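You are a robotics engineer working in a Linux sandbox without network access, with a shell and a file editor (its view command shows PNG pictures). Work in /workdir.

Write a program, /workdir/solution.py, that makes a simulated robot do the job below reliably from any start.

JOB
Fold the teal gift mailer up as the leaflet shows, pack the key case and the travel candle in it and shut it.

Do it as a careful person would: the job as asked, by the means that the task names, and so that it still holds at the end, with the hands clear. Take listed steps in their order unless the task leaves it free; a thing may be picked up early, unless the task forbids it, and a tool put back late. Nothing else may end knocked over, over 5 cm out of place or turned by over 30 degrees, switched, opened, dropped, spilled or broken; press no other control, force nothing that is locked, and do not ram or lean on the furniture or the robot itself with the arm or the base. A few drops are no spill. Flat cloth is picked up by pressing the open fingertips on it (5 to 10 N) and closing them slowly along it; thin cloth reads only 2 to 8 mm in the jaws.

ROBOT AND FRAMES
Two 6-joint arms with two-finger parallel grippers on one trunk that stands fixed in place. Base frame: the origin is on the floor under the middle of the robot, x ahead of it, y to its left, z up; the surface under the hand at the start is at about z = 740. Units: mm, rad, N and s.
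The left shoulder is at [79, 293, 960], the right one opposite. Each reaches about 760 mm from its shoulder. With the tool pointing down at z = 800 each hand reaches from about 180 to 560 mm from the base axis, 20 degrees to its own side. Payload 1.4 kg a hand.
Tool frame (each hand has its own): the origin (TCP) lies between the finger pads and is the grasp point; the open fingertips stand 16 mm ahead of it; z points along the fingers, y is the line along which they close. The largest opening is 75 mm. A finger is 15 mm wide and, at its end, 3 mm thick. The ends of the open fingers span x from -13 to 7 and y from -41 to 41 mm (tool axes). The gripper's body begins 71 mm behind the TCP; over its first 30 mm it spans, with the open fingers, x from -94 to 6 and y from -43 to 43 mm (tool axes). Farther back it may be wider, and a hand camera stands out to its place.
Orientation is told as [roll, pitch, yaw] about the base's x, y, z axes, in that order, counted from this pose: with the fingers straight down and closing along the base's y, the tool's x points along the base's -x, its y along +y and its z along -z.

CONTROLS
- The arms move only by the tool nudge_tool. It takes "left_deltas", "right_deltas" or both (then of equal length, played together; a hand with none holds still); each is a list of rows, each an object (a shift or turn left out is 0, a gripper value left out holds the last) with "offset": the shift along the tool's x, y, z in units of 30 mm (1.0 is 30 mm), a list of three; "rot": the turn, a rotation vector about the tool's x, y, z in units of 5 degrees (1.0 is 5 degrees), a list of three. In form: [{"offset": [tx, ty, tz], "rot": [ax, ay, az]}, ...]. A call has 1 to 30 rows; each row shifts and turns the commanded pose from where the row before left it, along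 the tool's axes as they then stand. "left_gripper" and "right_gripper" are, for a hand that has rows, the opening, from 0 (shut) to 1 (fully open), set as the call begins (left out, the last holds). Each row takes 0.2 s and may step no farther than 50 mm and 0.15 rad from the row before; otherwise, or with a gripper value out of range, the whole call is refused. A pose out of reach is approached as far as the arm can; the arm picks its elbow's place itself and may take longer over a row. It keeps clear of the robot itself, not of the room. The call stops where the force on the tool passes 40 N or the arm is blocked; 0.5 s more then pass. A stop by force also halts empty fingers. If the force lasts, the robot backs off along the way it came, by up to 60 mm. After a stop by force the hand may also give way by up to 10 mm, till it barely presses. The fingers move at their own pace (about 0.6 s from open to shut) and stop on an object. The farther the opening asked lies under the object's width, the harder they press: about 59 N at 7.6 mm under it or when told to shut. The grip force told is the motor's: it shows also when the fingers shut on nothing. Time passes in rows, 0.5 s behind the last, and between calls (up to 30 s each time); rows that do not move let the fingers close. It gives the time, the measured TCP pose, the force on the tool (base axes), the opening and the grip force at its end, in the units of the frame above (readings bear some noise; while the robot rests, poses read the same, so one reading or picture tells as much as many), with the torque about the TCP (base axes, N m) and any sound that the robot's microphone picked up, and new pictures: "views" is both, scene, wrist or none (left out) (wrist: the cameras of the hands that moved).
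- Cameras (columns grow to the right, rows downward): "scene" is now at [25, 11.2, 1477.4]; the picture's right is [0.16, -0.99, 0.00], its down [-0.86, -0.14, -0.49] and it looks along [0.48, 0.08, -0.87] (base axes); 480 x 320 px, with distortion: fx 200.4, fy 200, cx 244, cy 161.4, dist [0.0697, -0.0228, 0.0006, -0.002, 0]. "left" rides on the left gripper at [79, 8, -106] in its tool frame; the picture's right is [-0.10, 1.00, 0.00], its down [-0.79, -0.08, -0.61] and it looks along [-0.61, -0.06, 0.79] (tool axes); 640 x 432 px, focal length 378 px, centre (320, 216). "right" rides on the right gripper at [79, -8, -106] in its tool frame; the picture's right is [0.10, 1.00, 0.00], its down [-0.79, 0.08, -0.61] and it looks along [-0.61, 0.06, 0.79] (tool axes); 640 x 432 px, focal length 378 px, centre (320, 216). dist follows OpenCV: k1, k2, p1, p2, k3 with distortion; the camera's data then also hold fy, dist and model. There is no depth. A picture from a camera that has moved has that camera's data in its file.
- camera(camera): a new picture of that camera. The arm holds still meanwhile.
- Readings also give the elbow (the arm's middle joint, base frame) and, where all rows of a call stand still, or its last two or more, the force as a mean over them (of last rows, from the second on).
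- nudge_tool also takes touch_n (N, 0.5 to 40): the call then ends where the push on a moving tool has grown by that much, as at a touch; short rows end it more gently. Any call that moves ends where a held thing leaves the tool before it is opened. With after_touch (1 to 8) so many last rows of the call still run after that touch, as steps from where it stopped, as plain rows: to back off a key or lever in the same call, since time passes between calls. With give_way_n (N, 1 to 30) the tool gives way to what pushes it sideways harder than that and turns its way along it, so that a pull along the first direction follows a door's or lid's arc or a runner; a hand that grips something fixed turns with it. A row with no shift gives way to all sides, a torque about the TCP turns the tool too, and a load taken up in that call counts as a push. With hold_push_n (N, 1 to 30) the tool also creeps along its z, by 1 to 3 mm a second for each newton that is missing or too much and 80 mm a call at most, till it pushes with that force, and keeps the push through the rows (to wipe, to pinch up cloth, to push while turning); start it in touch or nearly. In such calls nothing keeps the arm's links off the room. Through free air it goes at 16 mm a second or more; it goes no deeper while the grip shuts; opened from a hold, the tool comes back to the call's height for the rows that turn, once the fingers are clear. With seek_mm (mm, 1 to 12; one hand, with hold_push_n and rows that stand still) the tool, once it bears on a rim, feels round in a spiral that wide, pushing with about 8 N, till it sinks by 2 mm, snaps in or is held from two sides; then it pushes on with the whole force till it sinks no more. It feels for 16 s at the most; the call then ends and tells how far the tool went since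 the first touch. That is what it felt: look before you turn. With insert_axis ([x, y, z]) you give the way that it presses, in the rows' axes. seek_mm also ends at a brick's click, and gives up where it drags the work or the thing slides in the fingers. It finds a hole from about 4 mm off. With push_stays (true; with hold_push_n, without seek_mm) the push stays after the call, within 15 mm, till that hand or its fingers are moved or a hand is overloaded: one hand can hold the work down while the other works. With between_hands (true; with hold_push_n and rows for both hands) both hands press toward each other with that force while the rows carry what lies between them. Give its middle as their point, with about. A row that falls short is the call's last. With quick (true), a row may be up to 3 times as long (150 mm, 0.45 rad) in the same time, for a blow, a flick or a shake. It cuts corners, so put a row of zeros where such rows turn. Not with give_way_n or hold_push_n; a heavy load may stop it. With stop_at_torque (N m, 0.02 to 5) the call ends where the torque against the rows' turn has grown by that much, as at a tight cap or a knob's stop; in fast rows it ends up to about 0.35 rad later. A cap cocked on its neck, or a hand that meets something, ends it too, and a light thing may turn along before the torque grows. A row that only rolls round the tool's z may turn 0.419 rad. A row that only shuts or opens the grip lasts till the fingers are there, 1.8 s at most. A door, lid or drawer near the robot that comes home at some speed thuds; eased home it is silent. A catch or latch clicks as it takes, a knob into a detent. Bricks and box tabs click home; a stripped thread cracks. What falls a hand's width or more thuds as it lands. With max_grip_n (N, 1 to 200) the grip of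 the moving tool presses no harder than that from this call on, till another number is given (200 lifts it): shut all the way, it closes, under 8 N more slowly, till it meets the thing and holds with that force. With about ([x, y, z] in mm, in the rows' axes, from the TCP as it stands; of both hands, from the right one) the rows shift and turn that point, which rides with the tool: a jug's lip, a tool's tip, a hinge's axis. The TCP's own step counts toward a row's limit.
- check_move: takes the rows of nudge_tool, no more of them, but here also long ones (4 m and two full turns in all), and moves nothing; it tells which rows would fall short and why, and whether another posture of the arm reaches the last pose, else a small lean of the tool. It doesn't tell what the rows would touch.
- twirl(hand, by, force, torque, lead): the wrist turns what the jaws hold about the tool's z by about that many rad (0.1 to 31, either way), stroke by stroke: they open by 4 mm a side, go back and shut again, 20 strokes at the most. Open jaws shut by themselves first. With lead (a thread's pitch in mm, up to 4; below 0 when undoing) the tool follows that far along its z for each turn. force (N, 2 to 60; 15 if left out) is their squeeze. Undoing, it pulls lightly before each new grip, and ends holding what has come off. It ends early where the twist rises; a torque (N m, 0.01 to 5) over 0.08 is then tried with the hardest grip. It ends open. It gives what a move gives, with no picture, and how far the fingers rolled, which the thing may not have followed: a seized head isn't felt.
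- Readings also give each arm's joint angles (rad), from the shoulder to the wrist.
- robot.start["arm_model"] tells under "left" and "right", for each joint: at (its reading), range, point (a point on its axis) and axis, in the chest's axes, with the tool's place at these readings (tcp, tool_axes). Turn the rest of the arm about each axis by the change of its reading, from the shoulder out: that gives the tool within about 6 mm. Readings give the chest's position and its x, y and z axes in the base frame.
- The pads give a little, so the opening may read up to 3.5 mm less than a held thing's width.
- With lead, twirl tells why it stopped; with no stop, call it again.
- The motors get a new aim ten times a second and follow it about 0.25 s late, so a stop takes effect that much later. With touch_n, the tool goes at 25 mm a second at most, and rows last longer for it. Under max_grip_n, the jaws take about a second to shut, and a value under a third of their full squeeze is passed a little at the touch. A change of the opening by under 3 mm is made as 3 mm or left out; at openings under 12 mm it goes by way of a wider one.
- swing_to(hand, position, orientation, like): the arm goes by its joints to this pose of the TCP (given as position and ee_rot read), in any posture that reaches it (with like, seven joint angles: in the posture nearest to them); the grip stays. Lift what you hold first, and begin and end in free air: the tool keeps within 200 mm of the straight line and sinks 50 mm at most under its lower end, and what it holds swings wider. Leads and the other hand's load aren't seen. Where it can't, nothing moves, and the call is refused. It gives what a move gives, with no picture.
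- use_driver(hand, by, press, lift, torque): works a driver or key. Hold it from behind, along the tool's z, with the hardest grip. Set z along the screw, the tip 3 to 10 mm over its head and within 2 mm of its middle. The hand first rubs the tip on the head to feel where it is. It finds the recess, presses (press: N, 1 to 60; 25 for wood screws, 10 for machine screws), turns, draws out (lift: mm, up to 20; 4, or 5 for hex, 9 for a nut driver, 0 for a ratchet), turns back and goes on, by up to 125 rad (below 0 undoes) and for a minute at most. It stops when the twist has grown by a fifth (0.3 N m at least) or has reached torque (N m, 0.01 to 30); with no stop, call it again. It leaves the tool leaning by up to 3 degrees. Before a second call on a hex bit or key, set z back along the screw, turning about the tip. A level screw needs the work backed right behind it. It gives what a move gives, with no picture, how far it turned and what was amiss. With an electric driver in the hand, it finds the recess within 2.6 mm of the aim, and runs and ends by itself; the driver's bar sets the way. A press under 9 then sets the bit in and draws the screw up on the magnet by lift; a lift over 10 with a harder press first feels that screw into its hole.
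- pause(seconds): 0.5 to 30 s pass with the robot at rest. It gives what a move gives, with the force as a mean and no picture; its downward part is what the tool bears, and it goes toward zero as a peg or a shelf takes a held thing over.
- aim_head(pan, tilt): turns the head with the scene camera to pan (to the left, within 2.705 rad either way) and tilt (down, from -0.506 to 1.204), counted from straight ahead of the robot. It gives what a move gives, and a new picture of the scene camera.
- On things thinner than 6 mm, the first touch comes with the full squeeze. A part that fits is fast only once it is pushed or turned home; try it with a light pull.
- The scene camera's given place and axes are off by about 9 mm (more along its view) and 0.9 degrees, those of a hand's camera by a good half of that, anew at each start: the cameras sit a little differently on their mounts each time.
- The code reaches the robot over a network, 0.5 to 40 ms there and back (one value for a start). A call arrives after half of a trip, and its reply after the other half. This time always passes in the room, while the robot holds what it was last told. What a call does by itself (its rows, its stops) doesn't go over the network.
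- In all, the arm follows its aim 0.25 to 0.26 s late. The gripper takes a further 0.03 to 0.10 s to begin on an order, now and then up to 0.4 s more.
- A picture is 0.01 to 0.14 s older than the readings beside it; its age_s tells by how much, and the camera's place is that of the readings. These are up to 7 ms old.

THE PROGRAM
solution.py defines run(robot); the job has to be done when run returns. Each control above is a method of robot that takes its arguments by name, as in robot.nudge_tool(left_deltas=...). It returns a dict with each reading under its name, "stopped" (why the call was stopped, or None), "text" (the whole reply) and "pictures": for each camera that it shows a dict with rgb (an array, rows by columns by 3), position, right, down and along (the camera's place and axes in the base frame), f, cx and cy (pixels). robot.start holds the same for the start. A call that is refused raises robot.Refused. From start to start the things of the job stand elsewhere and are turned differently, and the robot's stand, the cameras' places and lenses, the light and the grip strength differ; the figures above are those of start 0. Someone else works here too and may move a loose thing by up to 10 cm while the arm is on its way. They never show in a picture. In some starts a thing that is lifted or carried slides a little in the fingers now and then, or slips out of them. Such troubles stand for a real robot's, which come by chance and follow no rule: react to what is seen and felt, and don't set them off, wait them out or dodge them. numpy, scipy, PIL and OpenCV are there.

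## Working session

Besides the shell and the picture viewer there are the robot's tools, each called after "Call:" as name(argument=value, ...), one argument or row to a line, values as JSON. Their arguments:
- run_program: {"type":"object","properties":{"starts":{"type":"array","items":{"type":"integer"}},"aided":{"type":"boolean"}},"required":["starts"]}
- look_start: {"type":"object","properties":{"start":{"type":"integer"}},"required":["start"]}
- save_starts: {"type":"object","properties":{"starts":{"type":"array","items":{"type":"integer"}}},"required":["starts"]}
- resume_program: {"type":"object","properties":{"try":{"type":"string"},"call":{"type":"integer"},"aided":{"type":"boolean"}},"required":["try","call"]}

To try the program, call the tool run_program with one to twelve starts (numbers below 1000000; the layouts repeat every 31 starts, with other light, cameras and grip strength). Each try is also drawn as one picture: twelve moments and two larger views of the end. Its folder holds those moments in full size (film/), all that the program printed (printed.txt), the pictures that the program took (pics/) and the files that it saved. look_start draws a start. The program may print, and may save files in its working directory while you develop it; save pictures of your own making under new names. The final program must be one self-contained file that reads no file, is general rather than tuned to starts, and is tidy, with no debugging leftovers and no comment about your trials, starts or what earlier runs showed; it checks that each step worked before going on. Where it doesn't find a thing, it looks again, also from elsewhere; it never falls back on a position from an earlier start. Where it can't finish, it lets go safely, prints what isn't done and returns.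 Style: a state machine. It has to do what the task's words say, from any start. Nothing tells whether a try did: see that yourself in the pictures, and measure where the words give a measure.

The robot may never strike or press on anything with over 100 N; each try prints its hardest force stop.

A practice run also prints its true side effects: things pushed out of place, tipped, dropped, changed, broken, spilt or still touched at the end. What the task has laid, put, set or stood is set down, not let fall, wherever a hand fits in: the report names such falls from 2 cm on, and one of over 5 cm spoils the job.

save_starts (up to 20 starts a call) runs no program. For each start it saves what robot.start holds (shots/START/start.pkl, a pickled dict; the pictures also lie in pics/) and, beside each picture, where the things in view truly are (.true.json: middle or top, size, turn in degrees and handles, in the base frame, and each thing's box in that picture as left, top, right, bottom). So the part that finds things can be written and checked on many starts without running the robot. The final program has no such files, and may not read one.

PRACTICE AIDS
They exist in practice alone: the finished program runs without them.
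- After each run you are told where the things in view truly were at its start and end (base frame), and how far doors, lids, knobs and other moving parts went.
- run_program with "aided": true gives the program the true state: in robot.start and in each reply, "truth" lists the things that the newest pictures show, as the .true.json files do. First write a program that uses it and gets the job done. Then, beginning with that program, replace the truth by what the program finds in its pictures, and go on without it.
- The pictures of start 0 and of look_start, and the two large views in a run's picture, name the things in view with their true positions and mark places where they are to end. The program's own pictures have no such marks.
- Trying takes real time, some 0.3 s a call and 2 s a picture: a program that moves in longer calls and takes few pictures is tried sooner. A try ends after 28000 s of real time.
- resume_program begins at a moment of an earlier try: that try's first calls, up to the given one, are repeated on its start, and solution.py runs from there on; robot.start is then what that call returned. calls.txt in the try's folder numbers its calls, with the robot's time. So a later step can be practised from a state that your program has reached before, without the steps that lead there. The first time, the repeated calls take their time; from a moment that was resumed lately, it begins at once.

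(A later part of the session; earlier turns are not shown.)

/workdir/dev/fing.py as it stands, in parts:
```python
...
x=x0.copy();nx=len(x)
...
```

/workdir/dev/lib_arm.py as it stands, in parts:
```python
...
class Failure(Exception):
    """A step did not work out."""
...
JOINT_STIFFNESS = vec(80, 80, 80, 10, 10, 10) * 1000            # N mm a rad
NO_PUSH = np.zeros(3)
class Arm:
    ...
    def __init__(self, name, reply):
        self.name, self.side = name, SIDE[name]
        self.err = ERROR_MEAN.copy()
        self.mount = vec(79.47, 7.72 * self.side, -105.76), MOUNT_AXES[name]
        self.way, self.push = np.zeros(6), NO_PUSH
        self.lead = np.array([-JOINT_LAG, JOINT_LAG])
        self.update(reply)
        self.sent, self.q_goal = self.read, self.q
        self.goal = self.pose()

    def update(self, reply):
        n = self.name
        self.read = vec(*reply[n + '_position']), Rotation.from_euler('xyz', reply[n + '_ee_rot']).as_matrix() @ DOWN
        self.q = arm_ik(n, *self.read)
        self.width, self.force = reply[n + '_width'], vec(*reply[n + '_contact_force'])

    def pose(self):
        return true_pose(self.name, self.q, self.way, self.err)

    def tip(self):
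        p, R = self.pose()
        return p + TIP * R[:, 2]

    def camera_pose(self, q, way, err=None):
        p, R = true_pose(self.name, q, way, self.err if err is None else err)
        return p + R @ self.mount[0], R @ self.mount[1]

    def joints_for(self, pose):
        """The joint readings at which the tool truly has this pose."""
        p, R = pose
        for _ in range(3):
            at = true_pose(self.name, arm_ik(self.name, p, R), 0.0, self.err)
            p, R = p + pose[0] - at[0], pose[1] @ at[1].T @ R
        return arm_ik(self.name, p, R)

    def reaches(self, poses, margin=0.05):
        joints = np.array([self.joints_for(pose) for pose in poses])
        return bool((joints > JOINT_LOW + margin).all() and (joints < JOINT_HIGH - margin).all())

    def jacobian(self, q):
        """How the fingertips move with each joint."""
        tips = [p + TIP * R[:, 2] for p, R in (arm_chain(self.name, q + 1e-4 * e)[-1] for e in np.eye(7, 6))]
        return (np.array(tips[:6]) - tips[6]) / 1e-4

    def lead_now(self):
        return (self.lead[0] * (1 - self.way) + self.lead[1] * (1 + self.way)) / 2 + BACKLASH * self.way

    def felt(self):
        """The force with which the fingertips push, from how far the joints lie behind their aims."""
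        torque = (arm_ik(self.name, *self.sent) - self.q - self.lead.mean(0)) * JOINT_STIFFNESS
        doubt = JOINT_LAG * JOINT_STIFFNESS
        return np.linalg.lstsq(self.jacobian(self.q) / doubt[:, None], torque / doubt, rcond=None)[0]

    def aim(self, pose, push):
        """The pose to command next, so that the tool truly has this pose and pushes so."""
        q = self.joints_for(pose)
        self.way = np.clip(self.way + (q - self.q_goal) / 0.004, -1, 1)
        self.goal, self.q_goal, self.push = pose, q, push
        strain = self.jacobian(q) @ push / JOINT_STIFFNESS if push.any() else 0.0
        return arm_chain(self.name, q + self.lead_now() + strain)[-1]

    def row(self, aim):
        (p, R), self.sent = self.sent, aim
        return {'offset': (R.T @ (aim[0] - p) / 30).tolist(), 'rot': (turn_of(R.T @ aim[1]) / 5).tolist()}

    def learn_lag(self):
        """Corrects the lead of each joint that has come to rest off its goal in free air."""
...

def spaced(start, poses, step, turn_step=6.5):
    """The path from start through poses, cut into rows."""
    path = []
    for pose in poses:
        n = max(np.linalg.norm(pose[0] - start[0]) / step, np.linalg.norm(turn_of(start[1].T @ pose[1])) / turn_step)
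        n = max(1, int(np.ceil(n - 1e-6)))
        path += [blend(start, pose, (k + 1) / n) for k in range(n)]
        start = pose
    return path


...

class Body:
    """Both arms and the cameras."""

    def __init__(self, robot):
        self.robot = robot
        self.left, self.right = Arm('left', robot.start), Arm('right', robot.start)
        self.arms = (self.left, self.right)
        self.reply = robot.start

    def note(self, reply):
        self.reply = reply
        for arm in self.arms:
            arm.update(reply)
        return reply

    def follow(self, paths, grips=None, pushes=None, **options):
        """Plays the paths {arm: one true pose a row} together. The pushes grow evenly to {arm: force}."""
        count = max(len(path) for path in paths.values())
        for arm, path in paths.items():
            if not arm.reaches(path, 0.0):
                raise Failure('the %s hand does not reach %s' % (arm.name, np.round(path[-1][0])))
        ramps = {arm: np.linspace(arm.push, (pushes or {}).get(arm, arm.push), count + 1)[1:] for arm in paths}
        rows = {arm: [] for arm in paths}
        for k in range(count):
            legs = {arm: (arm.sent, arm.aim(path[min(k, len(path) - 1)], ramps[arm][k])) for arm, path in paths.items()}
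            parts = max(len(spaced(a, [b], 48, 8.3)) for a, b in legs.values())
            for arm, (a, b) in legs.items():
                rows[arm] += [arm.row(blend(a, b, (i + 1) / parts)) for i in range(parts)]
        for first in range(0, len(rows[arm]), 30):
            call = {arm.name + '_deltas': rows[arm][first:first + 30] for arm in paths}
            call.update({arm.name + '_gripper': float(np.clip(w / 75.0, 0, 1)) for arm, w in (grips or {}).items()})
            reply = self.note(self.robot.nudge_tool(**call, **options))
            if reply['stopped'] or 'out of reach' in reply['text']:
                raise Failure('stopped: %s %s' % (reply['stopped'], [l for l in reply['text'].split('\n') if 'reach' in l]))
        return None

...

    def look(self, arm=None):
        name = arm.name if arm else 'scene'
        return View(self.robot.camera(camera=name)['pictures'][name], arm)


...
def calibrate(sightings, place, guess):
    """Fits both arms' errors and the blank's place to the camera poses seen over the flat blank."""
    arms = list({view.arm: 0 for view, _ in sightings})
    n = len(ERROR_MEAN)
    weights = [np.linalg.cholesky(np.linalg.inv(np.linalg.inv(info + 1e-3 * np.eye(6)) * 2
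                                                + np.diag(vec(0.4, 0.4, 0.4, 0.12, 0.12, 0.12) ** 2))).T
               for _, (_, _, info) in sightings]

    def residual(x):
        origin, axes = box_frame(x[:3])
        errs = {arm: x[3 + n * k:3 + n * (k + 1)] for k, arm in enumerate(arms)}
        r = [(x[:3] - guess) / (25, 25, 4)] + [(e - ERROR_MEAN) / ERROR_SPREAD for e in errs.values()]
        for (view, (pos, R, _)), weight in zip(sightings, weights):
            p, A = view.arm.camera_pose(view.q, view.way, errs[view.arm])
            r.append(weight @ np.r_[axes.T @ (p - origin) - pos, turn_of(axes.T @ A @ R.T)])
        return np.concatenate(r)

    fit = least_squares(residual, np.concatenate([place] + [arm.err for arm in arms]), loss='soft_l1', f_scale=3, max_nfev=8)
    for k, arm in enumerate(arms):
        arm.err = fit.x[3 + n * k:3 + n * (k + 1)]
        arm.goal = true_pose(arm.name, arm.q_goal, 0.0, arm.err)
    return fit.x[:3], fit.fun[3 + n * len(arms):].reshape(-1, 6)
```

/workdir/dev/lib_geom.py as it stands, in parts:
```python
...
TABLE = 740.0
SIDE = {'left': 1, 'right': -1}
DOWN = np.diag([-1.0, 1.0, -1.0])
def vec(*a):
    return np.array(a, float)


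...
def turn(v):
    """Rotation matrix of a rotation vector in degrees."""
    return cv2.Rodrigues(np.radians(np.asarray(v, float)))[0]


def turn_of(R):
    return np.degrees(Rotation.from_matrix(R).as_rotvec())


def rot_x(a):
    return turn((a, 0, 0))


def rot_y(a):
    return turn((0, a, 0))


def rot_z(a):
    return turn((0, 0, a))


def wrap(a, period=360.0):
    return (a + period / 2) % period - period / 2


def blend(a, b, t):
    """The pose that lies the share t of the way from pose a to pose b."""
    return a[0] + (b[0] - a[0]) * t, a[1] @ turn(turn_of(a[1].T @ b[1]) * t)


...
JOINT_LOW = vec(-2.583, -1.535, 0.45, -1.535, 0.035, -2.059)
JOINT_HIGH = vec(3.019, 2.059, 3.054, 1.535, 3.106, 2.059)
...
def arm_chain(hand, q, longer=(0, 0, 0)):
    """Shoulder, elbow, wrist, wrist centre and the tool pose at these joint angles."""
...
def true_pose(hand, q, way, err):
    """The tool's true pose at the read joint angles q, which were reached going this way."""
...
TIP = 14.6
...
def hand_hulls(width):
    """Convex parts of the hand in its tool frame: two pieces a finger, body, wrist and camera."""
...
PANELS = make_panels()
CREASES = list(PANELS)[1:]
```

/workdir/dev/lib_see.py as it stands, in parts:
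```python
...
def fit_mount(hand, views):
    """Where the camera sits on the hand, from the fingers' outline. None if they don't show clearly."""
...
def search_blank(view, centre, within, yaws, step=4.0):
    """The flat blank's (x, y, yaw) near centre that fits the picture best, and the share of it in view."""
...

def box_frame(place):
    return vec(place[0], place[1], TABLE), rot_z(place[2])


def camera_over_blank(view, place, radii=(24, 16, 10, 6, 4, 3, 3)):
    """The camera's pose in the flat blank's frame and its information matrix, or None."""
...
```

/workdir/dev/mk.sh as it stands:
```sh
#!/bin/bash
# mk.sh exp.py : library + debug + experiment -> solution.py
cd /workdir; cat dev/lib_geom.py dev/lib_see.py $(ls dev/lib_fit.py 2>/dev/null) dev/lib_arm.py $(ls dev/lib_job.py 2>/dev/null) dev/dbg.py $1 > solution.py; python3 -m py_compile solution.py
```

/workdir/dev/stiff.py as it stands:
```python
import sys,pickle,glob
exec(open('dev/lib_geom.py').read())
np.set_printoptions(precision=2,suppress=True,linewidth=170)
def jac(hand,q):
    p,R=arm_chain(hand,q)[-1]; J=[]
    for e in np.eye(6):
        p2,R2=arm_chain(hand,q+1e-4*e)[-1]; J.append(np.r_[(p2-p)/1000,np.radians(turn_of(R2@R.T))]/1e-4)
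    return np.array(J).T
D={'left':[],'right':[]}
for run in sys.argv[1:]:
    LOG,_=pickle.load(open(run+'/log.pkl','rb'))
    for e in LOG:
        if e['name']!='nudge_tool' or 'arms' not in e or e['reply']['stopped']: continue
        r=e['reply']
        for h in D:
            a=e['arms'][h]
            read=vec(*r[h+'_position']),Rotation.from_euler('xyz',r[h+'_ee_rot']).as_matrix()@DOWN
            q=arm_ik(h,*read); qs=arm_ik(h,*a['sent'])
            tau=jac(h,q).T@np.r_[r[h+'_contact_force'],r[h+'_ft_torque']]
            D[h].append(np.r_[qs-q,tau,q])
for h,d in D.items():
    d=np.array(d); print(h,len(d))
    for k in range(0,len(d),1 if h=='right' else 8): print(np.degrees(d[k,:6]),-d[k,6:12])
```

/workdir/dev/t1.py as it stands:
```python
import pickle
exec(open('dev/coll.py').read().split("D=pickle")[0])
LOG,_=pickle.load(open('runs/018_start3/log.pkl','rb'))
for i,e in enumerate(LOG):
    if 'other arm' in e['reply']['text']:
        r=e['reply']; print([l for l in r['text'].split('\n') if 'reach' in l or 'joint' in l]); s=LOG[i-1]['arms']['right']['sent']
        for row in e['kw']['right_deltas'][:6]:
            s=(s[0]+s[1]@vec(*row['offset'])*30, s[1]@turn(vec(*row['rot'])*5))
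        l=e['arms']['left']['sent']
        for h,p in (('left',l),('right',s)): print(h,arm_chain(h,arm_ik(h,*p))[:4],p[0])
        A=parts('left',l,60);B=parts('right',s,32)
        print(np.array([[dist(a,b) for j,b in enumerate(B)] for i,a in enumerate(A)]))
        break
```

```bash
cd /workdir
mkdir -p dev/old; mv dev/e[0-9].py dev/e1[0-2].py dev/ba.py dev/base0.py dev/cal?.py dev/coll*.py dev/core.py dev/fing.py dev/flatfit.py dev/kin.py dev/stiff.py dev/t1.py dev/old/; cp dev/lib_arm.py dev/old/lib_arm_v1.py
python3 - <<'E'
s=open('/workdir/dev/lib_geom.py').read()
s=s.replace('''    """The pose that lies the share t of the way from pose a to pose b."""
    return a[0] + (b[0] - a[0]) * t, a[1] @ turn(turn_of(a[1].T @ b[1]) * t)
''','''    """The pose (and push, if any) that lies the share t of the way from a to b."""
    return (a[0] + (b[0] - a[0]) * t, a[1] @ turn(turn_of(a[1].T @ b[1]) * t),
            *(x + (y - x) * t for x, y in zip(a[2:], b[2:])))


def polar(r, a):
    return vec(r * np.cos(np.radians(a)), r * np.sin(np.radians(a)))
''')
s+='''

def panel_frames(angles):
    """For each panel the turn and shift that take it from the flat blank to its folded place."""
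    frames = {'floor': (np.eye(3), np.zeros(3))}
    for name in CREASES:
        parent, at, axis, _ = PANELS[name]
        (R, t), fold = frames[parent], turn(axis * angles[name])
        frames[name] = R @ fold, t + R @ (at - fold @ at)
    return frames


def box_frame(place):
    return vec(place[0], place[1], TABLE), rot_z(place[2])
'''
open('/workdir/dev/lib_geom.py','w').write(s)
s=open('/workdir/dev/lib_see.py').read()
s=s.replace('''def box_frame(place):
    return vec(place[0], place[1], TABLE), rot_z(place[2])


''','')
open('/workdir/dev/lib_see.py','w').write(s)
s=open('/workdir/dev/lib_arm.py').read()
s=s.replace("self.way, self.push = np.zeros(6), NO_PUSH","self.way = np.zeros(6)")
s=s.replace("        self.goal = self.pose()\n","        self.goal = (*self.pose(), NO_PUSH)\n")
s=s.replace('''    def tip(self):
        p, R = self.pose()
        return p + TIP * R[:, 2]
''','''    def tip(self):
        p, R = self.pose()
        return p + TIP * R[:, 2]

    def path(self, grip=None):
        return Path(self, grip)
''')
s=s.replace("        p, R = pose\n        for _ in range(3):","        p, R = pose[:2]\n        for _ in range(3):")
i=s.index("    def aim(self"); j=s.index("    def row(self")
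s=s[:i]+'''    def aim(self, goal):
        """The pose to command next, so that the tool truly has the goal's pose and push."""
        q, push = self.joints_for(goal), goal[2]
        self.way = np.clip(self.way + (q - self.q_goal) / 0.004, -1, 1)
        self.goal, self.q_goal = goal, q
        strain = self.jacobian(q) @ push / JOINT_STIFFNESS if push.any() else 0.0
        return arm_chain(self.name, q + self.lead_now() + strain)[-1]

'''+s[j:]
i=s.index("def spaced("); j=s.index("class Body:")
s=s[:i]+'''def rows_between(a, b, step, turn_step):
    n = max(np.linalg.norm(b[0] - a[0]) / step, np.linalg.norm(turn_of(a[1].T @ b[1])) / turn_step)
    return max(1, int(np.ceil(n - 1e-6)))


class Path:
    """The goals (position, axes, push) of one arm, one a row, and the opening for its gripper."""

    def __init__(self, arm, grip):
        self.arm, self.grip, self.goals, self.end = arm, grip, [], arm.goal

    def to(self, *goals, step=36.0, turn_step=6.5):
        for goal in goals:
            n = max(rows_between(self.end, goal, step, turn_step), int(np.ceil(np.linalg.norm(goal[2] - self.end[2]) / 5)))
            self.goals += [blend(self.end, goal, (k + 1) / n) for k in range(n)]
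            self.end = goal
        return self

    def shift(self, by, step=36.0):
        """Goes on by this much in the base frame, without pushing."""
        return self.to((self.end[0] + by, self.end[1], NO_PUSH), step=step)

    def push(self, force):
        return self.to((*self.end[:2], vec(*force)))

    def wait(self, rows):
        self.goals += [self.end] * rows
        return self


class Site:
    """A frame on the table for one arm: u runs ahead, w out to the arm's own side and z up."""

    def __init__(self, arm, origin=(0, 0), heading=0.0):
        self.arm, self.heading = arm, heading
        self.origin, self.axes = vec(*origin[:2], TABLE), rot_z(heading) * (1, arm.side, 1)

    def goal(self, u, w, z, yaw=0.0, lean=0.0, roll=0.0, at=(0, 0), push=(0, 0, 0)):
        """The goal that has the fingertips' point at (toward the camera, outward) at this place.
        With yaw the hand's back turns outward, with roll the fingers point inward, with lean to its back."""
        s = self.arm.side
        R = rot_z(self.heading + s * yaw) @ rot_x(-s * roll) @ rot_y(-lean) @ DOWN
        return self.origin + self.axes @ vec(u, w, z) - R @ vec(at[0], s * at[1], TIP), R, self.axes @ vec(*push)

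    def of(self, point):
        return (point - self.origin) @ self.axes

    def tip(self, at=(0, 0)):
        p, R = self.arm.pose()
        return self.of(p + R @ vec(at[0], self.arm.side * at[1], TIP))


'''+s[j:]
i=s.index("    def follow(self"); j=s.index("    def look(self")
s=s[:i]+'''    def play(self, *paths, **options):
        """Moves the arms along their paths together."""
        for path in paths:
            path.wait(max(1, *(len(p.goals) for p in paths)) - len(path.goals))
            if not path.arm.reaches(path.goals, 0.0):
                raise Failure('the %s hand does not reach %s' % (path.arm.name, np.round(path.end[0])))
        arms = [path.arm for path in paths]
        rows = []
        for goals in zip(*(path.goals for path in paths)):
            legs = [(arm.sent, arm.aim(goal)) for arm, goal in zip(arms, goals)]
            n = max(rows_between(a, b, 48, 8.3) for a, b in legs)
            rows += [[arm.row(blend(a, b, (k + 1) / n)) for arm, (a, b) in zip(arms, legs)] for k in range(n)]
        grips = {path.arm.name + '_gripper': float(np.clip(path.grip / 75.0, 0, 1)) for path in paths if path.grip is not None}
        for first in range(0, len(rows), 30):
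            call = {arm.name + '_deltas': list(own) for arm, own in zip(arms, zip(*rows[first:first + 30]))}
            reply = self.note(self.robot.nudge_tool(**call, **grips, **options))
            if reply['stopped'] or 'out of reach' in reply['text']:
                raise Failure('stopped: %s %s' % (reply['stopped'], [l for l in reply['text'].split('\\n') if 'reach' in l]))

    def settle(self, *arms, within=0.7, tries=3):
        """Corrects the aims till the tools, free of contact, rest at their goals."""
        for _ in range(tries):
            arms = [arm for arm in arms if np.linalg.norm(arm.tip() - arm.goal[0] - TIP * arm.goal[1][:, 2]) > within]
            if not arms:
                break
            for arm in arms:
                arm.learn_lag()
            self.play(*(arm.path() for arm in arms))

    def pause(self, seconds):
        self.note(self.robot.pause(seconds=seconds))

'''+s[j:]
s=s.replace("arm.goal = true_pose(arm.name, arm.q_goal, 0.0, arm.err)","arm.goal = (*true_pose(arm.name, arm.q_goal, 0.0, arm.err), arm.goal[2])")
open('/workdir/dev/lib_arm.py','w').write(s)
E
cat > dev/lib_job.py <<'E'


# ---------------------------------------------------------------- the job

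HOLD = (0, 0, -20)
OVERFOLD = 135


def crease_moment(angle, length):
    """About what it takes to fold a fresh crease this far, in N mm."""
    return length * np.interp(angle, (0, 20, 40, 90, 135), (0, 1.3, 1.7, 1.2, 0.9))


def tangent(angle, size):
    """A push along a rising fold's way, as (u, w, z)."""
    return (0, *polar(size, angle + 90))


class Job:
    def __init__(self, robot):
        self.body = Body(robot)
        self.left, self.right = self.arms = self.body.arms
        self.play = self.body.play
        self.place = None
        self.angles = dict.fromkeys(CREASES, 0.0)

    # ------------------------------------------------------------ common moves

    def site(self, arm):
        """The arm's frame at the middle of the floor, square to the mailer."""
        return Site(arm, self.place, wrap(self.place[2], 90))

    def lid_arm(self):
        """The arm on the lid's side while the lid points sideways."""
        return self.left if abs(wrap(self.place[2])) < 90 else self.right

    def other(self, arm):
        return self.right if arm is self.left else self.left

    def press(self, path, u, w, *turned, clear=12):
        """Adds to the path: comes down on the card from above and holds it."""
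        site = self.site(path.arm)
        return path.to(site.goal(u, w, clear, *turned)).to(site.goal(u, w, 3, *turned), step=6).push(HOLD)

    def lift_off(self, arm, height=12):
        return arm.path().push(NO_PUSH).shift((0, 0, height), step=12)

    def over_edge(self, path, u, edge, opening):
        corner = (-6.7, opening / 2)
        site = self.site(path.arm)
        return path.to(site.goal(u, edge + 5, 25, -14, 0, 12, corner)).to(site.goal(u, edge + 5, 5, -14, 0, 12, corner), step=10)

    def get_under(self, arm, u, edge, opening):
        """Brings the outer finger under the flat card's edge. One corner of the fingertip pushes on the edge
        and lifts it by friction; the hand then rocks about that corner till the other one is underneath."""
        site, corner = self.site(arm), (-6.7, opening / 2)
        self.body.settle(arm)
        self.play(arm.path().to(site.goal(u, edge + 4, 0.5, -14, 0, 12, corner, (0, 0, -2)), step=2)
                  .to(site.goal(u, edge, 0.5, -14, 0, 12, corner, (0, -5, -2)), step=1))
        self.trace('pushed', site.tip(corner))
        path = arm.path()
        for inward, z, yaw, lean, roll, push in ((0, 8, -14, 0, 12, 4.5), (0.4, 12, -14, 22, 14, 4.5), (1.4, 15, 8, 22, 30, 3.5),
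                                                 (8, 15, 0, 15, 40, 1.5)):
            path.to(site.goal(u, edge - inward, z, yaw, lean, roll, corner, (0, -push, 0)), step=2.5, turn_step=2.5)
        self.play(path)
        self.trace('under', site.tip(corner))

    # ------------------------------------------------------------ steps

    def raise_front(self):
        holder = self.lid_arm()
        arm = self.other(holder)
        site, u, opening = self.site(arm), -42, 30
        self.play(self.press(holder.path(0), u, 85, 0, 14, 10), self.over_edge(arm.path(opening), u, 110, opening))
        self.get_under(arm, u, 110, opening)

        def on_wall(angle, push=0.0):
            return site.goal(u, *(polar(46, angle) + (51.5, 1.3)), 0, 15, 42, (0, opening / 2), tangent(angle, push))

        self.play(self.press(self.lift_off(holder, 14), u, 35, 0, 14, 25, clear=17), arm.path().to(on_wall(8), step=3))
        self.trace('held')
        self.play(arm.path().to(*(on_wall(a, crease_moment(a, 170) / 46) for a in np.linspace(15, OVERFOLD, 16)), step=9))
        self.angles['front'] = 75
        self.trace('over', site.tip((0, opening / 2)))
        self.body.pause(10)
        self.play(arm.path().to(*(on_wall(a) for a in np.linspace(OVERFOLD - 10, 55, 8)), step=9).shift(site.axes @ (0, 15, 40)))
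        self.trace('free')

    def raise_back(self):
        arm = self.lid_arm()
        holder = self.other(arm)
        site, u, opening = self.site(arm), -25, 40
        self.play(self.lift_off(arm, 30).to(site.goal(u, 262, 30, -14, 0, 12)), holder.path(0).shift((0, 0, 50)))
        self.play(self.press(holder.path().to(self.site(holder).goal(u, -20, 100, 0, 14, 10)), u, -20, 0, 14, 10),
                  self.over_edge(arm.path(opening), u, 262.4, opening))
        self.get_under(arm, u, 262.4, opening)

        def on_lid(angle, push=0.0):
            return site.goal(u, *(polar(192, angle) + (51.5, 1.3)), 0, 15, 45, (0, opening / 2), tangent(angle, push))

        self.play(self.press(self.lift_off(holder, 25).to(self.site(holder).goal(-100, 0, 30, -45, 14, 0)), -138, 0, -90, 14, -33),
                  arm.path().to(on_lid(4), step=4))
        self.trace('held')
        self.play(arm.path().to(*(on_lid(a, 1.0) for a in np.linspace(8, OVERFOLD + 5, 24)), step=24))
        self.angles['back'] = 73
        self.trace('over', site.tip((0, opening / 2)))
        self.body.pause(15)
        self.play(arm.path().to(*(on_lid(a) for a in np.linspace(OVERFOLD - 2, 64, 12)), step=24).shift(site.axes @ (0, 10, 50)))
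        self.trace('free')

    def face_front(self):
        """Takes the front wall between the fingers and turns the mailer till that wall faces the robot."""
        arm = self.lid_arm()
        holder, start = self.other(arm), self.place.copy()
        self.play(self.lift_off(holder, 25).to(Site(holder).goal(300, 280, 100, -20)))
        site = self.site(arm)
        self.play(arm.path(40).to(site.goal(-30, 60, 260), site.goal(-30, -58, 200), site.goal(-30, -58, 70))
                  .to(site.goal(-30, -57, 28), step=14))
        self.play(arm.path(0).to(site.goal(-30, -51.5, 28), step=1.5), max_grip_n=20)
        self.trace('pinched', arm.width)
        end = vec(*FRONT_ON, start[2] + wrap(-90 - start[2]))
        self.play(arm.path().to(*(Site(arm, p, site.heading + p[2] - start[2]).goal(-30, -51.5, 30)
                                  for p in np.linspace(start, end, 19)[1:]), step=15))
        self.place = end
        self.play(arm.path(40).wait(2).shift((0, 0, 70), step=18))
        self.trace('turned')


FRONT_ON = (380, 0)
E
cat > dev/dbg.py <<'E'


# ---------------------------------------------------------------- development only
import pickle, os
np.set_printoptions(precision=1, suppress=True, linewidth=170)
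LOG = []; PICS = []; TRUTH = {}
NAMES = {'front wall': 'front', 'back wall': 'back', 'lid': 'lid', 'tuck flap': 'tuck'}
for _w, _s in (('left', -1), ('right', 1)):
    NAMES.update({f'{_w} {a}': (b, _s) for a, b in (('outer wall', 'outer'), ('wall top', 'top'), ('inner wall', 'inner'), ('front ear', 'front ear'), ('back ear', 'back ear'), ('lid wing', 'wing'))})
def short(c): return c[:2] if isinstance(c, str) else ''.join(w[0] for w in c[0].split()) + 'LR'[c[1] > 0]
class Spy:
    def __init__(s, robot):
        s.r = robot; s.start = robot.start; s.Refused = robot.Refused; s.n = 0; s.body = None; s.time = 0; s.eat(robot.start)
    def eat(s, r):
        s.time = r.get('time', s.time)
        for t in r.get('truth') or []: TRUTH[t['name'].replace('teal gift mailer', '').strip()] = dict(t, n=s.n)
        for l in r.get('text', '').split('\n'):
            if s.n and ('sound' in l or 'heard' in l or 'click' in l or 'thud' in l): print('   SOUND', s.n + OFFSET[0], l[:150])
    def __getattr__(s, name):
        def call(**kw):
            r = getattr(s.r, name)(**kw); s.n += 1; s.eat(r)
            e = dict(n=s.n, name=name, reply={k: v for k, v in r.items() if k != 'pictures'})
            if s.body: e['arms'] = {a.name: dict(sent=a.sent, goal=a.goal, way=a.way.copy(), lead=a.lead.copy(), err=a.err.copy(), mount=a.mount, q=a.q, width=a.width) for a in s.body.arms}
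            e['kw'] = kw; LOG.append(e)
            for c, p in (r.get('pictures') or {}).items(): PICS.append(dict(p, cam=c, log=len(LOG) - 1, n=s.n))
            return r
        return call
def true_angles(since=-1): return {c: TRUTH[n]['now'] for n, c in NAMES.items() if n in TRUTH and TRUTH[n]['n'] > since}
def true_place(n):
    t = TRUTH['']; P = [(0, 0)]; Q = [t['centre'][:2]]
    for name, c in NAMES.items():
        if name in TRUTH and TRUTH[name]['n'] == t['n'] and PANELS[c][0] == 'floor': P.append(PANELS[c][1][:2]); Q.append(TRUTH[name]['pivot'][:2])
    P, Q = np.array(P, float), np.array(Q, float)
    return least_squares(lambda x: np.r_[(P @ rot_z(x[2])[:2, :2].T + x[:2] - Q).ravel(), x[2] - t['yaw']], vec(*t['centre'][:2], t['yaw'])).x
def dump(): pickle.dump((LOG, PICS), open('log.pkl', 'wb'))
OFFSET = [0]
class Dev(Job):
    quiet = False
    def __init__(s, robot):
        s.spy = Spy(robot); Job.__init__(s, s.spy); s.spy.body = s.body
    def trace(s, label, *more):
        if s.quiet: return
        a = true_angles(s.spy.n - 1); t = TRUTH.get('', {})
        print(f'{s.spy.n + OFFSET[0]} {s.spy.time:.0f}s', label, *more, ' '.join(f'{short(c)}={v:.0f}' for c, v in a.items() if abs(v) > 1.6), '|', *((true_place(0), t['tilt'] or '') if t.get('n') == s.spy.n else ()))
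    def locate(s, *a, **k):
        s.body.look(); s.place = true_place(0); s.angles.update(true_angles(s.spy.n - 1))
    def checkpoint(s, name):
        arms = {a.name: dict(a.__dict__) for a in s.arms}
        state = {k: v for k, v in s.__dict__.items() if k not in ('body', 'left', 'right', 'arms', 'play', 'spy')}
        pickle.dump((arms, state, s.spy.n + OFFSET[0]), open(f'ck_{name}.pkl', 'wb')); print('CHECKPOINT', name, 'call', s.spy.n + OFFSET[0])
    def restore(s, run, name):
        arms, state, OFFSET[0] = pickle.load(open(f'/workdir/runs/{run}/ck_{name}.pkl', 'rb')); s.__dict__.update(state)
        for a in s.arms: a.__dict__.update(arms[a.name])
    def quick_cal(s):
        body = s.body
        body.play(*(a.path().to(Site(a).goal(330, 440, 140)) for a in body.arms))
        guess, _ = search_blank(body.look(), (430, -30), 260, np.arange(-180, 180, 5)); place = guess
        for a in body.arms: a.mount = fit_mount(a.name, [body.look(a)])
        S = []
        for a in body.arms:
            for k, (dx, dy, z, yaw, lean, roll) in enumerate([(-20, 70, 130, 50, 5, 0), (20, 20, 70, 20, 15, 20), (0, 30, 60, 90, 0, -10), (-10, -20, 90, 70, 25, 10), (-50, 60, 50, 0, 0, -10), (0, 30, 80, 100, 15, 15)]):
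                body.play(a.path().to(Site(a, place).goal(dx - 20, dy, z, -yaw, lean, roll)))
                v = body.look(a)
                pl = search_blank(v, place, 40, place[2] + np.arange(-12, 13, 2))[0] if k == 0 else place
                r = camera_over_blank(v, pl)
                if r: S.append((v, r)); place, res = calibrate(S, place, guess)
                else: print('no fit', a.name, k)
            body.play(a.path().to(Site(a).goal(330, 300, 140)))
        s.place = place; print('place', place, 'res', res.std(0))
def run(robot):
    job = Dev(robot)
    try: experiment(job)
    except Failure as e: print('FAIL', e)
    finally: dump()
E
cat > dev/dry.py <<'E'
# offline dry run: perfect arms, prints reach margins and clearances for each play()
import sys,pickle
src=''.join(open('/workdir/dev/'+f).read() for f in ('lib_geom.py','lib_see.py','lib_fit.py','lib_arm.py','lib_job.py') if __import__('os').path.exists('/workdir/dev/'+f))
exec(src)
from scipy.spatial import ConvexHull
np.set_printoptions(precision=1,suppress=True,linewidth=170)
def short(c): return c[:2] if isinstance(c, str) else ''.join(w[0] for w in c[0].split()) + 'LR'[c[1] > 0]
PTS={}
for n,(pa,at,ax,ol) in PANELS.items():
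    g=np.stack(np.meshgrid(np.arange(ol[:,0].min(),ol[:,0].max(),6),np.arange(ol[:,1].min(),ol[:,1].max(),6)),-1).reshape(-1,2)
    g=[p for p in g if cv2.pointPolygonTest(ol.astype('f4'),tuple(map(float,p)),False)>0]
    for a,b in zip(ol,np.roll(ol,-1,0)): g+=list(np.linspace(a,b,int(np.linalg.norm(b-a)/2.5)+2))
    PTS[n]=np.c_[np.array(g),np.full(len(g),1.3)]
HC={}
def hulls(w):
    w=round(w)
    if w not in HC:
        H=hand_hulls(w);pts=[]
        for h in H:
            c=ConvexHull(h)
            for s in c.simplices:
                for a,b in((0,1),(1,2),(0,2)):pts+=list(np.linspace(h[s[a]],h[s[b]],6))
        HC[w]=[ConvexHull(h).equations for h in H],np.unique(np.round(pts),axis=0)
    return HC[w]
PART=['tip','fing','tip','fing','rail','body','wrist','cam']
def gap(goal,w,pts):
    l=(pts-goal[0])@goal[1];d=[(l@e[:,:3].T+e[:,3]).max(1).min() for e in hulls(w)[0]];k=int(np.argmin(d));return d[k],PART[k]
def world_pts(place,angles):
    o,A=box_frame(place);return {n:(PTS[n]@R.T+t)@A.T+o for n,(R,t) in panel_frames(angles).items()}
class Fake:
    def __init__(s):
        s.start=pickle.load(open('/workdir/shots/3/start.pkl','rb'))
class Dry(Job):
    verbose=True
    def __init__(s,place,**angles):
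        Job.__init__(s,Fake());s.place=vec(*place);s.play=s.body.play=s.fake_play;s.body.settle=lambda*a,**k:None;s.t=0;s.body.pause=s.fake_pause;s.body.look=lambda*a:None
        for a in s.arms:a.goal=Site(a).goal(330,300,140);a.q=a.joints_for(a.goal)
    def fake_pause(s,t):s.t+=t
    def trace(s,label,*m):
        if s.verbose:print('--',label,round(s.t))
    def locate(s,*a,**k):pass
    def fake_play(s,*paths,**o):
        n=max(1,*(len(p.goals) for p in paths));s.t+=0.2*n+0.5*np.ceil(n/30);W=world_pts(s.place,s.angles);out=[]
        for p in paths:
            p.wait(n-len(p.goals))
            if p.grip is not None:p.arm.width=max(p.grip,0)
        G={a:[a.goal]*n for a in s.arms};G.update({p.arm:p.goals for p in paths})
        for p in paths:
            a=p.arm;Q=np.array([a.joints_for(g) for g in p.goals]);m=np.minimum(Q-JOINT_LOW,JOINT_HIGH-Q);k,j=np.unravel_index(m.argmin(),m.shape)
            t=f'{a.name[0].upper()}'
            if m.min()<0.15:t+=f' JOINT{j+1} {m.min():.2f}@{k}'
            wx=min((g[0]-44*g[1][:,0]-166.3*g[1][:,2])[0] for g in p.goals)
            if wx<205:t+=f' WRISTX {wx:.0f}'
            low=min(((hulls(a.width)[1][hulls(a.width)[1][:,2]<-20]@g[1].T+g[0])[:,2].min()-TABLE) for g in p.goals)
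            if low<22:t+=f' low {low:.0f}'
            for name,pts in W.items():
                if np.ptp(pts[:,2])<3 and pts[:,2].max()<TABLE+4:continue
                d=[gap(g,a.width,pts) for g in p.goals];k=int(np.argmin([x[0] for x in d]))
                if d[k][0]<9:t+=f' {short(name)}:{d[k][1]} {d[k][0]-1.3:.0f}@{k}'
            out.append(t)
        d=[min(gap(l,s.left.width,hulls(s.right.width)[1]@r[1].T+r[0])[0],gap(r,s.right.width,hulls(s.left.width)[1]@l[1].T+l[0])[0]) for l,r in zip(G[s.left],G[s.right])]
        wr=min(np.linalg.norm((l[0]-44*l[1][:,0]-166.3*l[1][:,2])-(r[0]-44*r[1][:,0]-166.3*r[1][:,2])) for l,r in zip(G[s.left],G[s.right]))
        if min(d)<70 or wr<170:out.append(f'HANDS {min(d):.0f}@{np.argmin(d)} wr {wr:.0f}')
        for p in paths:p.arm.goal=p.end;p.arm.q=p.arm.q_goal=p.arm.joints_for(p.end)
        if s.verbose:print(f'   n={n}',' | '.join(out))
E
cat > /tmp/t.py <<'E'
exec(open('/workdir/dev/dry.py').read())
j=Dry((445,20,0));j.raise_front();j.raise_back();j.face_front()
E
python3 /tmp/t.py
```

```text
   n=13 L | R
   n=7 R
-- pushed 5
   n=30 R
-- under 12
   n=16 L | R
-- held 15
   n=16 R | HANDS 19@15 wr 246
-- over 19
   n=10 R fr:tip -2@4 | HANDS 22@0 wr 253
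-- free 31
   n=14 L | R
   n=14 R | L
   n=7 L
-- pushed 40
   n=30 L
-- under 46
   n=30 R | L
-- held 53
   n=24 L | HANDS 43@23 wr 239
-- over 58
   n=14 L tu:tip -3@9 | HANDS 45@0 wr 249
-- free 76
   n=20 R feL:tip 6@9 | HANDS 61@10 wr 385
   n=20 L JOINT4 -0.39@7 | HANDS 64@13 wr 256
   n=4 L fr:tip -1@0
-- pinched 87
   n=18 L fr:tip 5@0 wL:cam 0@17 | HANDS 56@13 wr 243
   n=6 L fr:tip 4@0 | HANDS 49@3 wr 251
-- turned 93
```

```bash
cd /workdir; python3 - <<'E'
s=open('dev/lib_job.py').read()
s=s.replace("site.goal(-30, 60, 260), site.goal(-30, -58, 200), site.goal(-30, -58, 70))","site.goal(-30, 60, 235, 0, 15, 45), site.goal(-30, -58, 200, 0, 15, 35), site.goal(-30, -58, 70))")
s=s.replace("Site(holder).goal(300, 280, 100, -20)","Site(holder).goal(300, 330, 100, -20)")
open('dev/lib_job.py','w').write(s)
E
python3 /tmp/t.py | tail -8
cat > dev/x.py <<'E'
def experiment(j):
    j.quick_cal(); j.locate(); print(j.place)
    j.raise_front(); j.locate(); j.checkpoint('front')
    j.raise_back(); j.locate(); j.checkpoint('back')
    j.face_front(); j.locate(); j.trace('end'); j.checkpoint('turned')
E
dev/mk.sh dev/x.py
```

```text
-- free 76
   n=20 R feL:tip 3@8 | HANDS 65@9 wr 385
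   n=16 L JOINT3 -0.01@11
   n=4 L fr:tip -1@0
-- pinched 86
   n=18 L fr:tip 5@0 wL:cam 0@17 | HANDS 63@12 wr 291
   n=6 L fr:tip 4@0 | HANDS 64@3 wr 301
-- turned 92
```

Call:
run_program(
  starts=[29],
  aided=true,
)

```text
start 29: the program ran to its end; ended at 104 s after 50 calls; force stops 0; side effects: gift flap is still touched; gift left side is still touched; picture: runs/034_start29/film.png
truly, at the start (base frame, mm): teal gift mailer middle [440.0, 5.0, 741.0], turned 9.0 degrees; key case middle [272.0, 291.0, 748.0], turned 137.0 degrees; teal gift mailer inside top [440.0, 9.0, 743.0], turned 9.0 degrees; travel candle middle [431.0, -344.0, 749.0], turned -137.0 degrees; teal gift mailer left lid wing middle [318.0, 149.0, 741.0], turned to 0.0 degrees (shut 90.0, open 0.0); teal gift mailer lid middle [416.0, 164.0, 741.0], turned to -0.0 degrees (shut 90.0, open 0.0); teal gift mailer left front ear middle [346.0, -90.0, 741.0], turned to -0.0 degrees (shut 90.0, open 0.0); teal gift mailer tuck flap middle [404.0, 238.0, 741.0], turned to -0.0 degrees (shut 90.0, open 0.0); teal gift mailer left back ear middle [322.0, 67.0, 741.0], turned to 0.0 degrees (shut 90.0, open 0.0); teal gift mailer back wall middle [428.0, 85.0, 741.0], turned to -0.0 degrees (shut 90.0, open 0.0); teal gift mailer front wall middle [452.0, -75.0, 741.0], turned to 0.0 degrees (shut 90.0, open 0.0); teal gift mailer left outer wall middle [324.0, -13.0, 741.0], turned to -0.0 degrees (shut 90.0, open 0.0); teal gift mailer left wall top middle [291.0, -18.0, 741.0], turned to -0.0 degrees (shut 90.0, open 0.0); teal gift mailer right lid wing middle [513.0, 179.0, 741.0], turned to 0.0 degrees (shut 90.0, open 0.0); teal gift mailer left inner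 wall middle [259.0, -23.0, 741.0], turned to -0.0 degrees (shut 90.0, open 0.0); teal gift mailer right back ear middle [534.0, 100.0, 741.0], turned to 0.0 degrees (shut 90.0, open 0.0)
truly, at the end (base frame, mm): teal gift mailer middle [440.0, 2.0, 742.0], turned 9.0 degrees; key case middle [272.0, 291.0, 748.0], turned 137.0 degrees; teal gift mailer inside top [440.0, 6.0, 743.0], turned 9.0 degrees; travel candle middle [431.0, -344.0, 749.0], turned -137.0 degrees; teal gift mailer left wall top middle [291.0, -21.0, 741.0], turned to 0.3 degrees (shut 90.0, open 0.0); teal gift mailer left outer wall middle [324.0, -16.0, 741.0], turned to -0.0 degrees (shut 90.0, open 0.0); teal gift mailer tuck flap middle [405.0, 234.0, 764.0], turned to 0.7 degrees (shut 90.0, open 0.0); teal gift mailer left inner wall middle [260.0, -26.0, 742.0], turned to 0.0 degrees (shut 90.0, open 0.0); teal gift mailer left front ear middle [346.0, -93.0, 742.0], turned to 0.0 degrees (shut 90.0, open 0.0); teal gift mailer left back ear middle [322.0, 64.0, 744.0], turned to 0.1 degrees (shut 90.0, open 0.0); teal gift mailer lid middle [416.0, 160.0, 753.0], turned to 3.5 degrees (shut 90.0, open 0.0); teal gift mailer left lid wing middle [319.0, 145.0, 753.0], turned to 0.1 degrees (shut 90.0, open 0.0); teal gift mailer right lid wing middle [513.0, 175.0, 753.0], turned to 0.0 degrees (shut 90.0, open 0.0); teal gift mailer front wall middle [453.0, -78.0, 742.0], turned to 1.1 degrees (shut 90.0, open 0.0); teal gift mailer back wall middle [428.0, 82.0, 744.0], turned to 4.4 degrees (shut 90.0, open 0.0); teal gift mailer right back ear middle [535.0, 96.0, 744.0], turned to 0.0 degrees (shut 90.0, open 0.0)
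truly, parts that move: teal gift mailer left lid wing turns from 90 (shut) to 0 (open) degrees: 0 at the start, 0 to 0.1 on the way, 0.1 at the end; teal gift mailer lid turns from 90 (shut) to 0 (open) degrees: -0 at the start, -0 to 3.5 on the way, 3.5 at the end; teal gift mailer left front ear turns from 90 (shut) to 0 (open) degrees: -0 at the start, -0 to -0 on the way, 0 at the end; teal gift mailer tuck flap turns from 90 (shut) to 0 (open) degrees: -0 at the start, -0 to 0.7 on the way, 0.7 at the end; teal gift mailer left back ear turns from 90 (shut) to 0 (open) degrees: 0 at the start, 0 to 0.1 on the way, 0.1 at the end; teal gift mailer back wall turns from 90 (shut) to 0 (open) degrees: -0 at the start, -0 to 4.4 on the way, 4.4 at the end; teal gift mailer front wall turns from 90 (shut) to 0 (open) degrees: 0 at the start, 0 to 1.1 on the way, 1.1 at the end; teal gift mailer left outer wall turns from 90 (shut) to 0 (open) degrees: -0 at the start, -0 to 0.6 on the way, -0 at the end
place [443.6   5.6   9. ] res [0.6 0.4 0.6 0.4 0.4 0.5]
[440.    5.1   8.8]
36 53s pushed [-40.2 108.3   0.8]  | [440.    5.1   8.8] 
37 60s under [-41.5  98.9  17. ]  | [440.    5.1   8.8] 
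38 64s held  | [440.    5.    8.7] 
39 67s over [-50.9  17.5  28.1]  | [440.    4.8   8.9] 
41 80s free  | [440.    4.8   8.9] 
CHECKPOINT front call 42
48 91s pushed [-25.5 261.    1.2]  | [440.8   4.    9. ] 
49 98s under [-26.3 257.5  12.2] ba=3 li=2 | [441.    4.    9.1] 
FAIL stopped: None ["right hand out of reach, approached as far as the arm can: row 30 (row 30: the arm would meet the robot's body; short by 24.0 mm and 0.087 rad)"]
```

```bash
cd /workdir; python3 - <<'E'
s=open('dev/dbg.py').read()
s=s.replace("e = dict(n=s.n, name=name,","e = dict(n=s.n + OFFSET[0], name=name,")
s=s.replace("            e['kw'] = kw;","            if s.job: e['job'] = copy.deepcopy({k: v for k, v in s.job.__dict__.items() if k not in ('body', 'left', 'right', 'arms', 'play', 'spy') and not callable(v)})\n            e['kw'] = kw;")
s=s.replace("s.body = None; s.time","s.body = s.job = None; s.time").replace("s.spy.body = s.body","s.spy.body = s.body; s.spy.job = s; s.bias = np.zeros(3)").replace("import pickle, os","import pickle, os, copy")
i=s.index("    def checkpoint(s"); j=s.index("    def quick_cal")
s=s[:i]+'''    def checkpoint(s, name): print('CHECKPOINT', name, 'call', s.spy.n + OFFSET[0])
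    def restore(s, run, call):
        log = pickle.load(open(f'/workdir/runs/{run}/log.pkl', 'rb'))[0]; e = [e for e in log if e['n'] == call][0]; OFFSET[0] = call
        s.__dict__.update(e.get('job', {}))
        for a in s.arms:
            a.__dict__.update(e['arms'][a.name]); a.q_goal = a.joints_for(a.goal)
            a.update([x for x in log if x['n'] <= call and 'left_position' in x['reply']][-1]['reply'])
'''+s[j:]
s=s.replace("s.place = true_place(0);","s.place = true_place(0) + s.bias;")
s=s.replace("s.place = place; print('place', place,","body.look(); s.place = place; s.bias = place - true_place(0); s.bias[2] = wrap(s.bias[2]); print('place', place, 'bias', s.bias,")
s=s.replace("        s.r = robot; s.start = robot.start;","        s.r = robot; s.start = dict(DUMMY, **robot.start);")
s=s.replace("class Spy:","DUMMY = {h + k: v for h in SIDE for k, v in (('_position', (330, 300 * SIDE[h], 900)), ('_ee_rot', (0, 0, 0)), ('_width', 0), ('_contact_force', (0, 0, 0)))}\nclass Spy:")
open('dev/dbg.py','w').write(s)
E
sed -n 28,38p runs/034_start29/calls.txt
cat > dev/x.py <<'E'
def experiment(j):
    j.restore('034_start29', 32); j.bias = vec(3.6, 0.5, 0.2); j.locate()
    holder = j.lid_arm(); arm = j.other(holder); site, u, opening, edge = j.site(arm), -42, 30, 110; corner = (-6.7, opening / 2)
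    j.play(j.press(holder.path(0), u, 85, 0, 14, 10), j.over_edge(arm.path(opening), u, 110, opening))
    j.body.settle(arm); j.body.look(arm); j.body.look()
    def rep(n): j.trace(n, site.tip(corner), site.tip((6.5, opening / 2))[1:], arm.felt() @ site.axes, TRUTH['back wall']['now'], TRUTH['front wall']['now'], TRUTH['front wall']['centre'][2], j.site(holder).tip())
    rep('over')
    j.play(arm.path().to(site.goal(u, edge + 4, 0.5, -14, 0, 12, corner, (0, 0, -2)), step=2)); rep('down')
    j.play(arm.path().to(site.goal(u, edge, 0.5, -14, 0, 12, corner, (0, -5, -2)), step=1)); rep('pushed')
    for inward, z, yaw, lean, roll, push in ((0, 4, -14, 0, 12, 4.5), (0, 8, -14, 0, 12, 4.5), (0.2, 10, -14, 11, 13, 4.5), (0.4, 12, -14, 22, 14, 4.5), (0.9, 13.5, -3, 22, 22, 4), (1.4, 15, 8, 22, 30, 3.5), (8, 15, 0, 15, 40, 1.5)):
        j.play(arm.path().to(site.goal(u, edge - inward, z, yaw, lean, roll, corner, (0, -push, 0)), step=2.5, turn_step=2.5)); rep((z, yaw, lean))
E
dev/mk.sh dev/x.py
```

```text
28 41.4 s nudge_tool
29 41.4 s camera
30 45.6 s nudge_tool
31 45.6 s camera
32 49.0 s nudge_tool
33 49.7 s nudge_tool
34 50.5 s nudge_tool
35 51.2 s nudge_tool
36 53.1 s nudge_tool
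37 59.7 s nudge_tool
38 63.5 s nudge_tool
```

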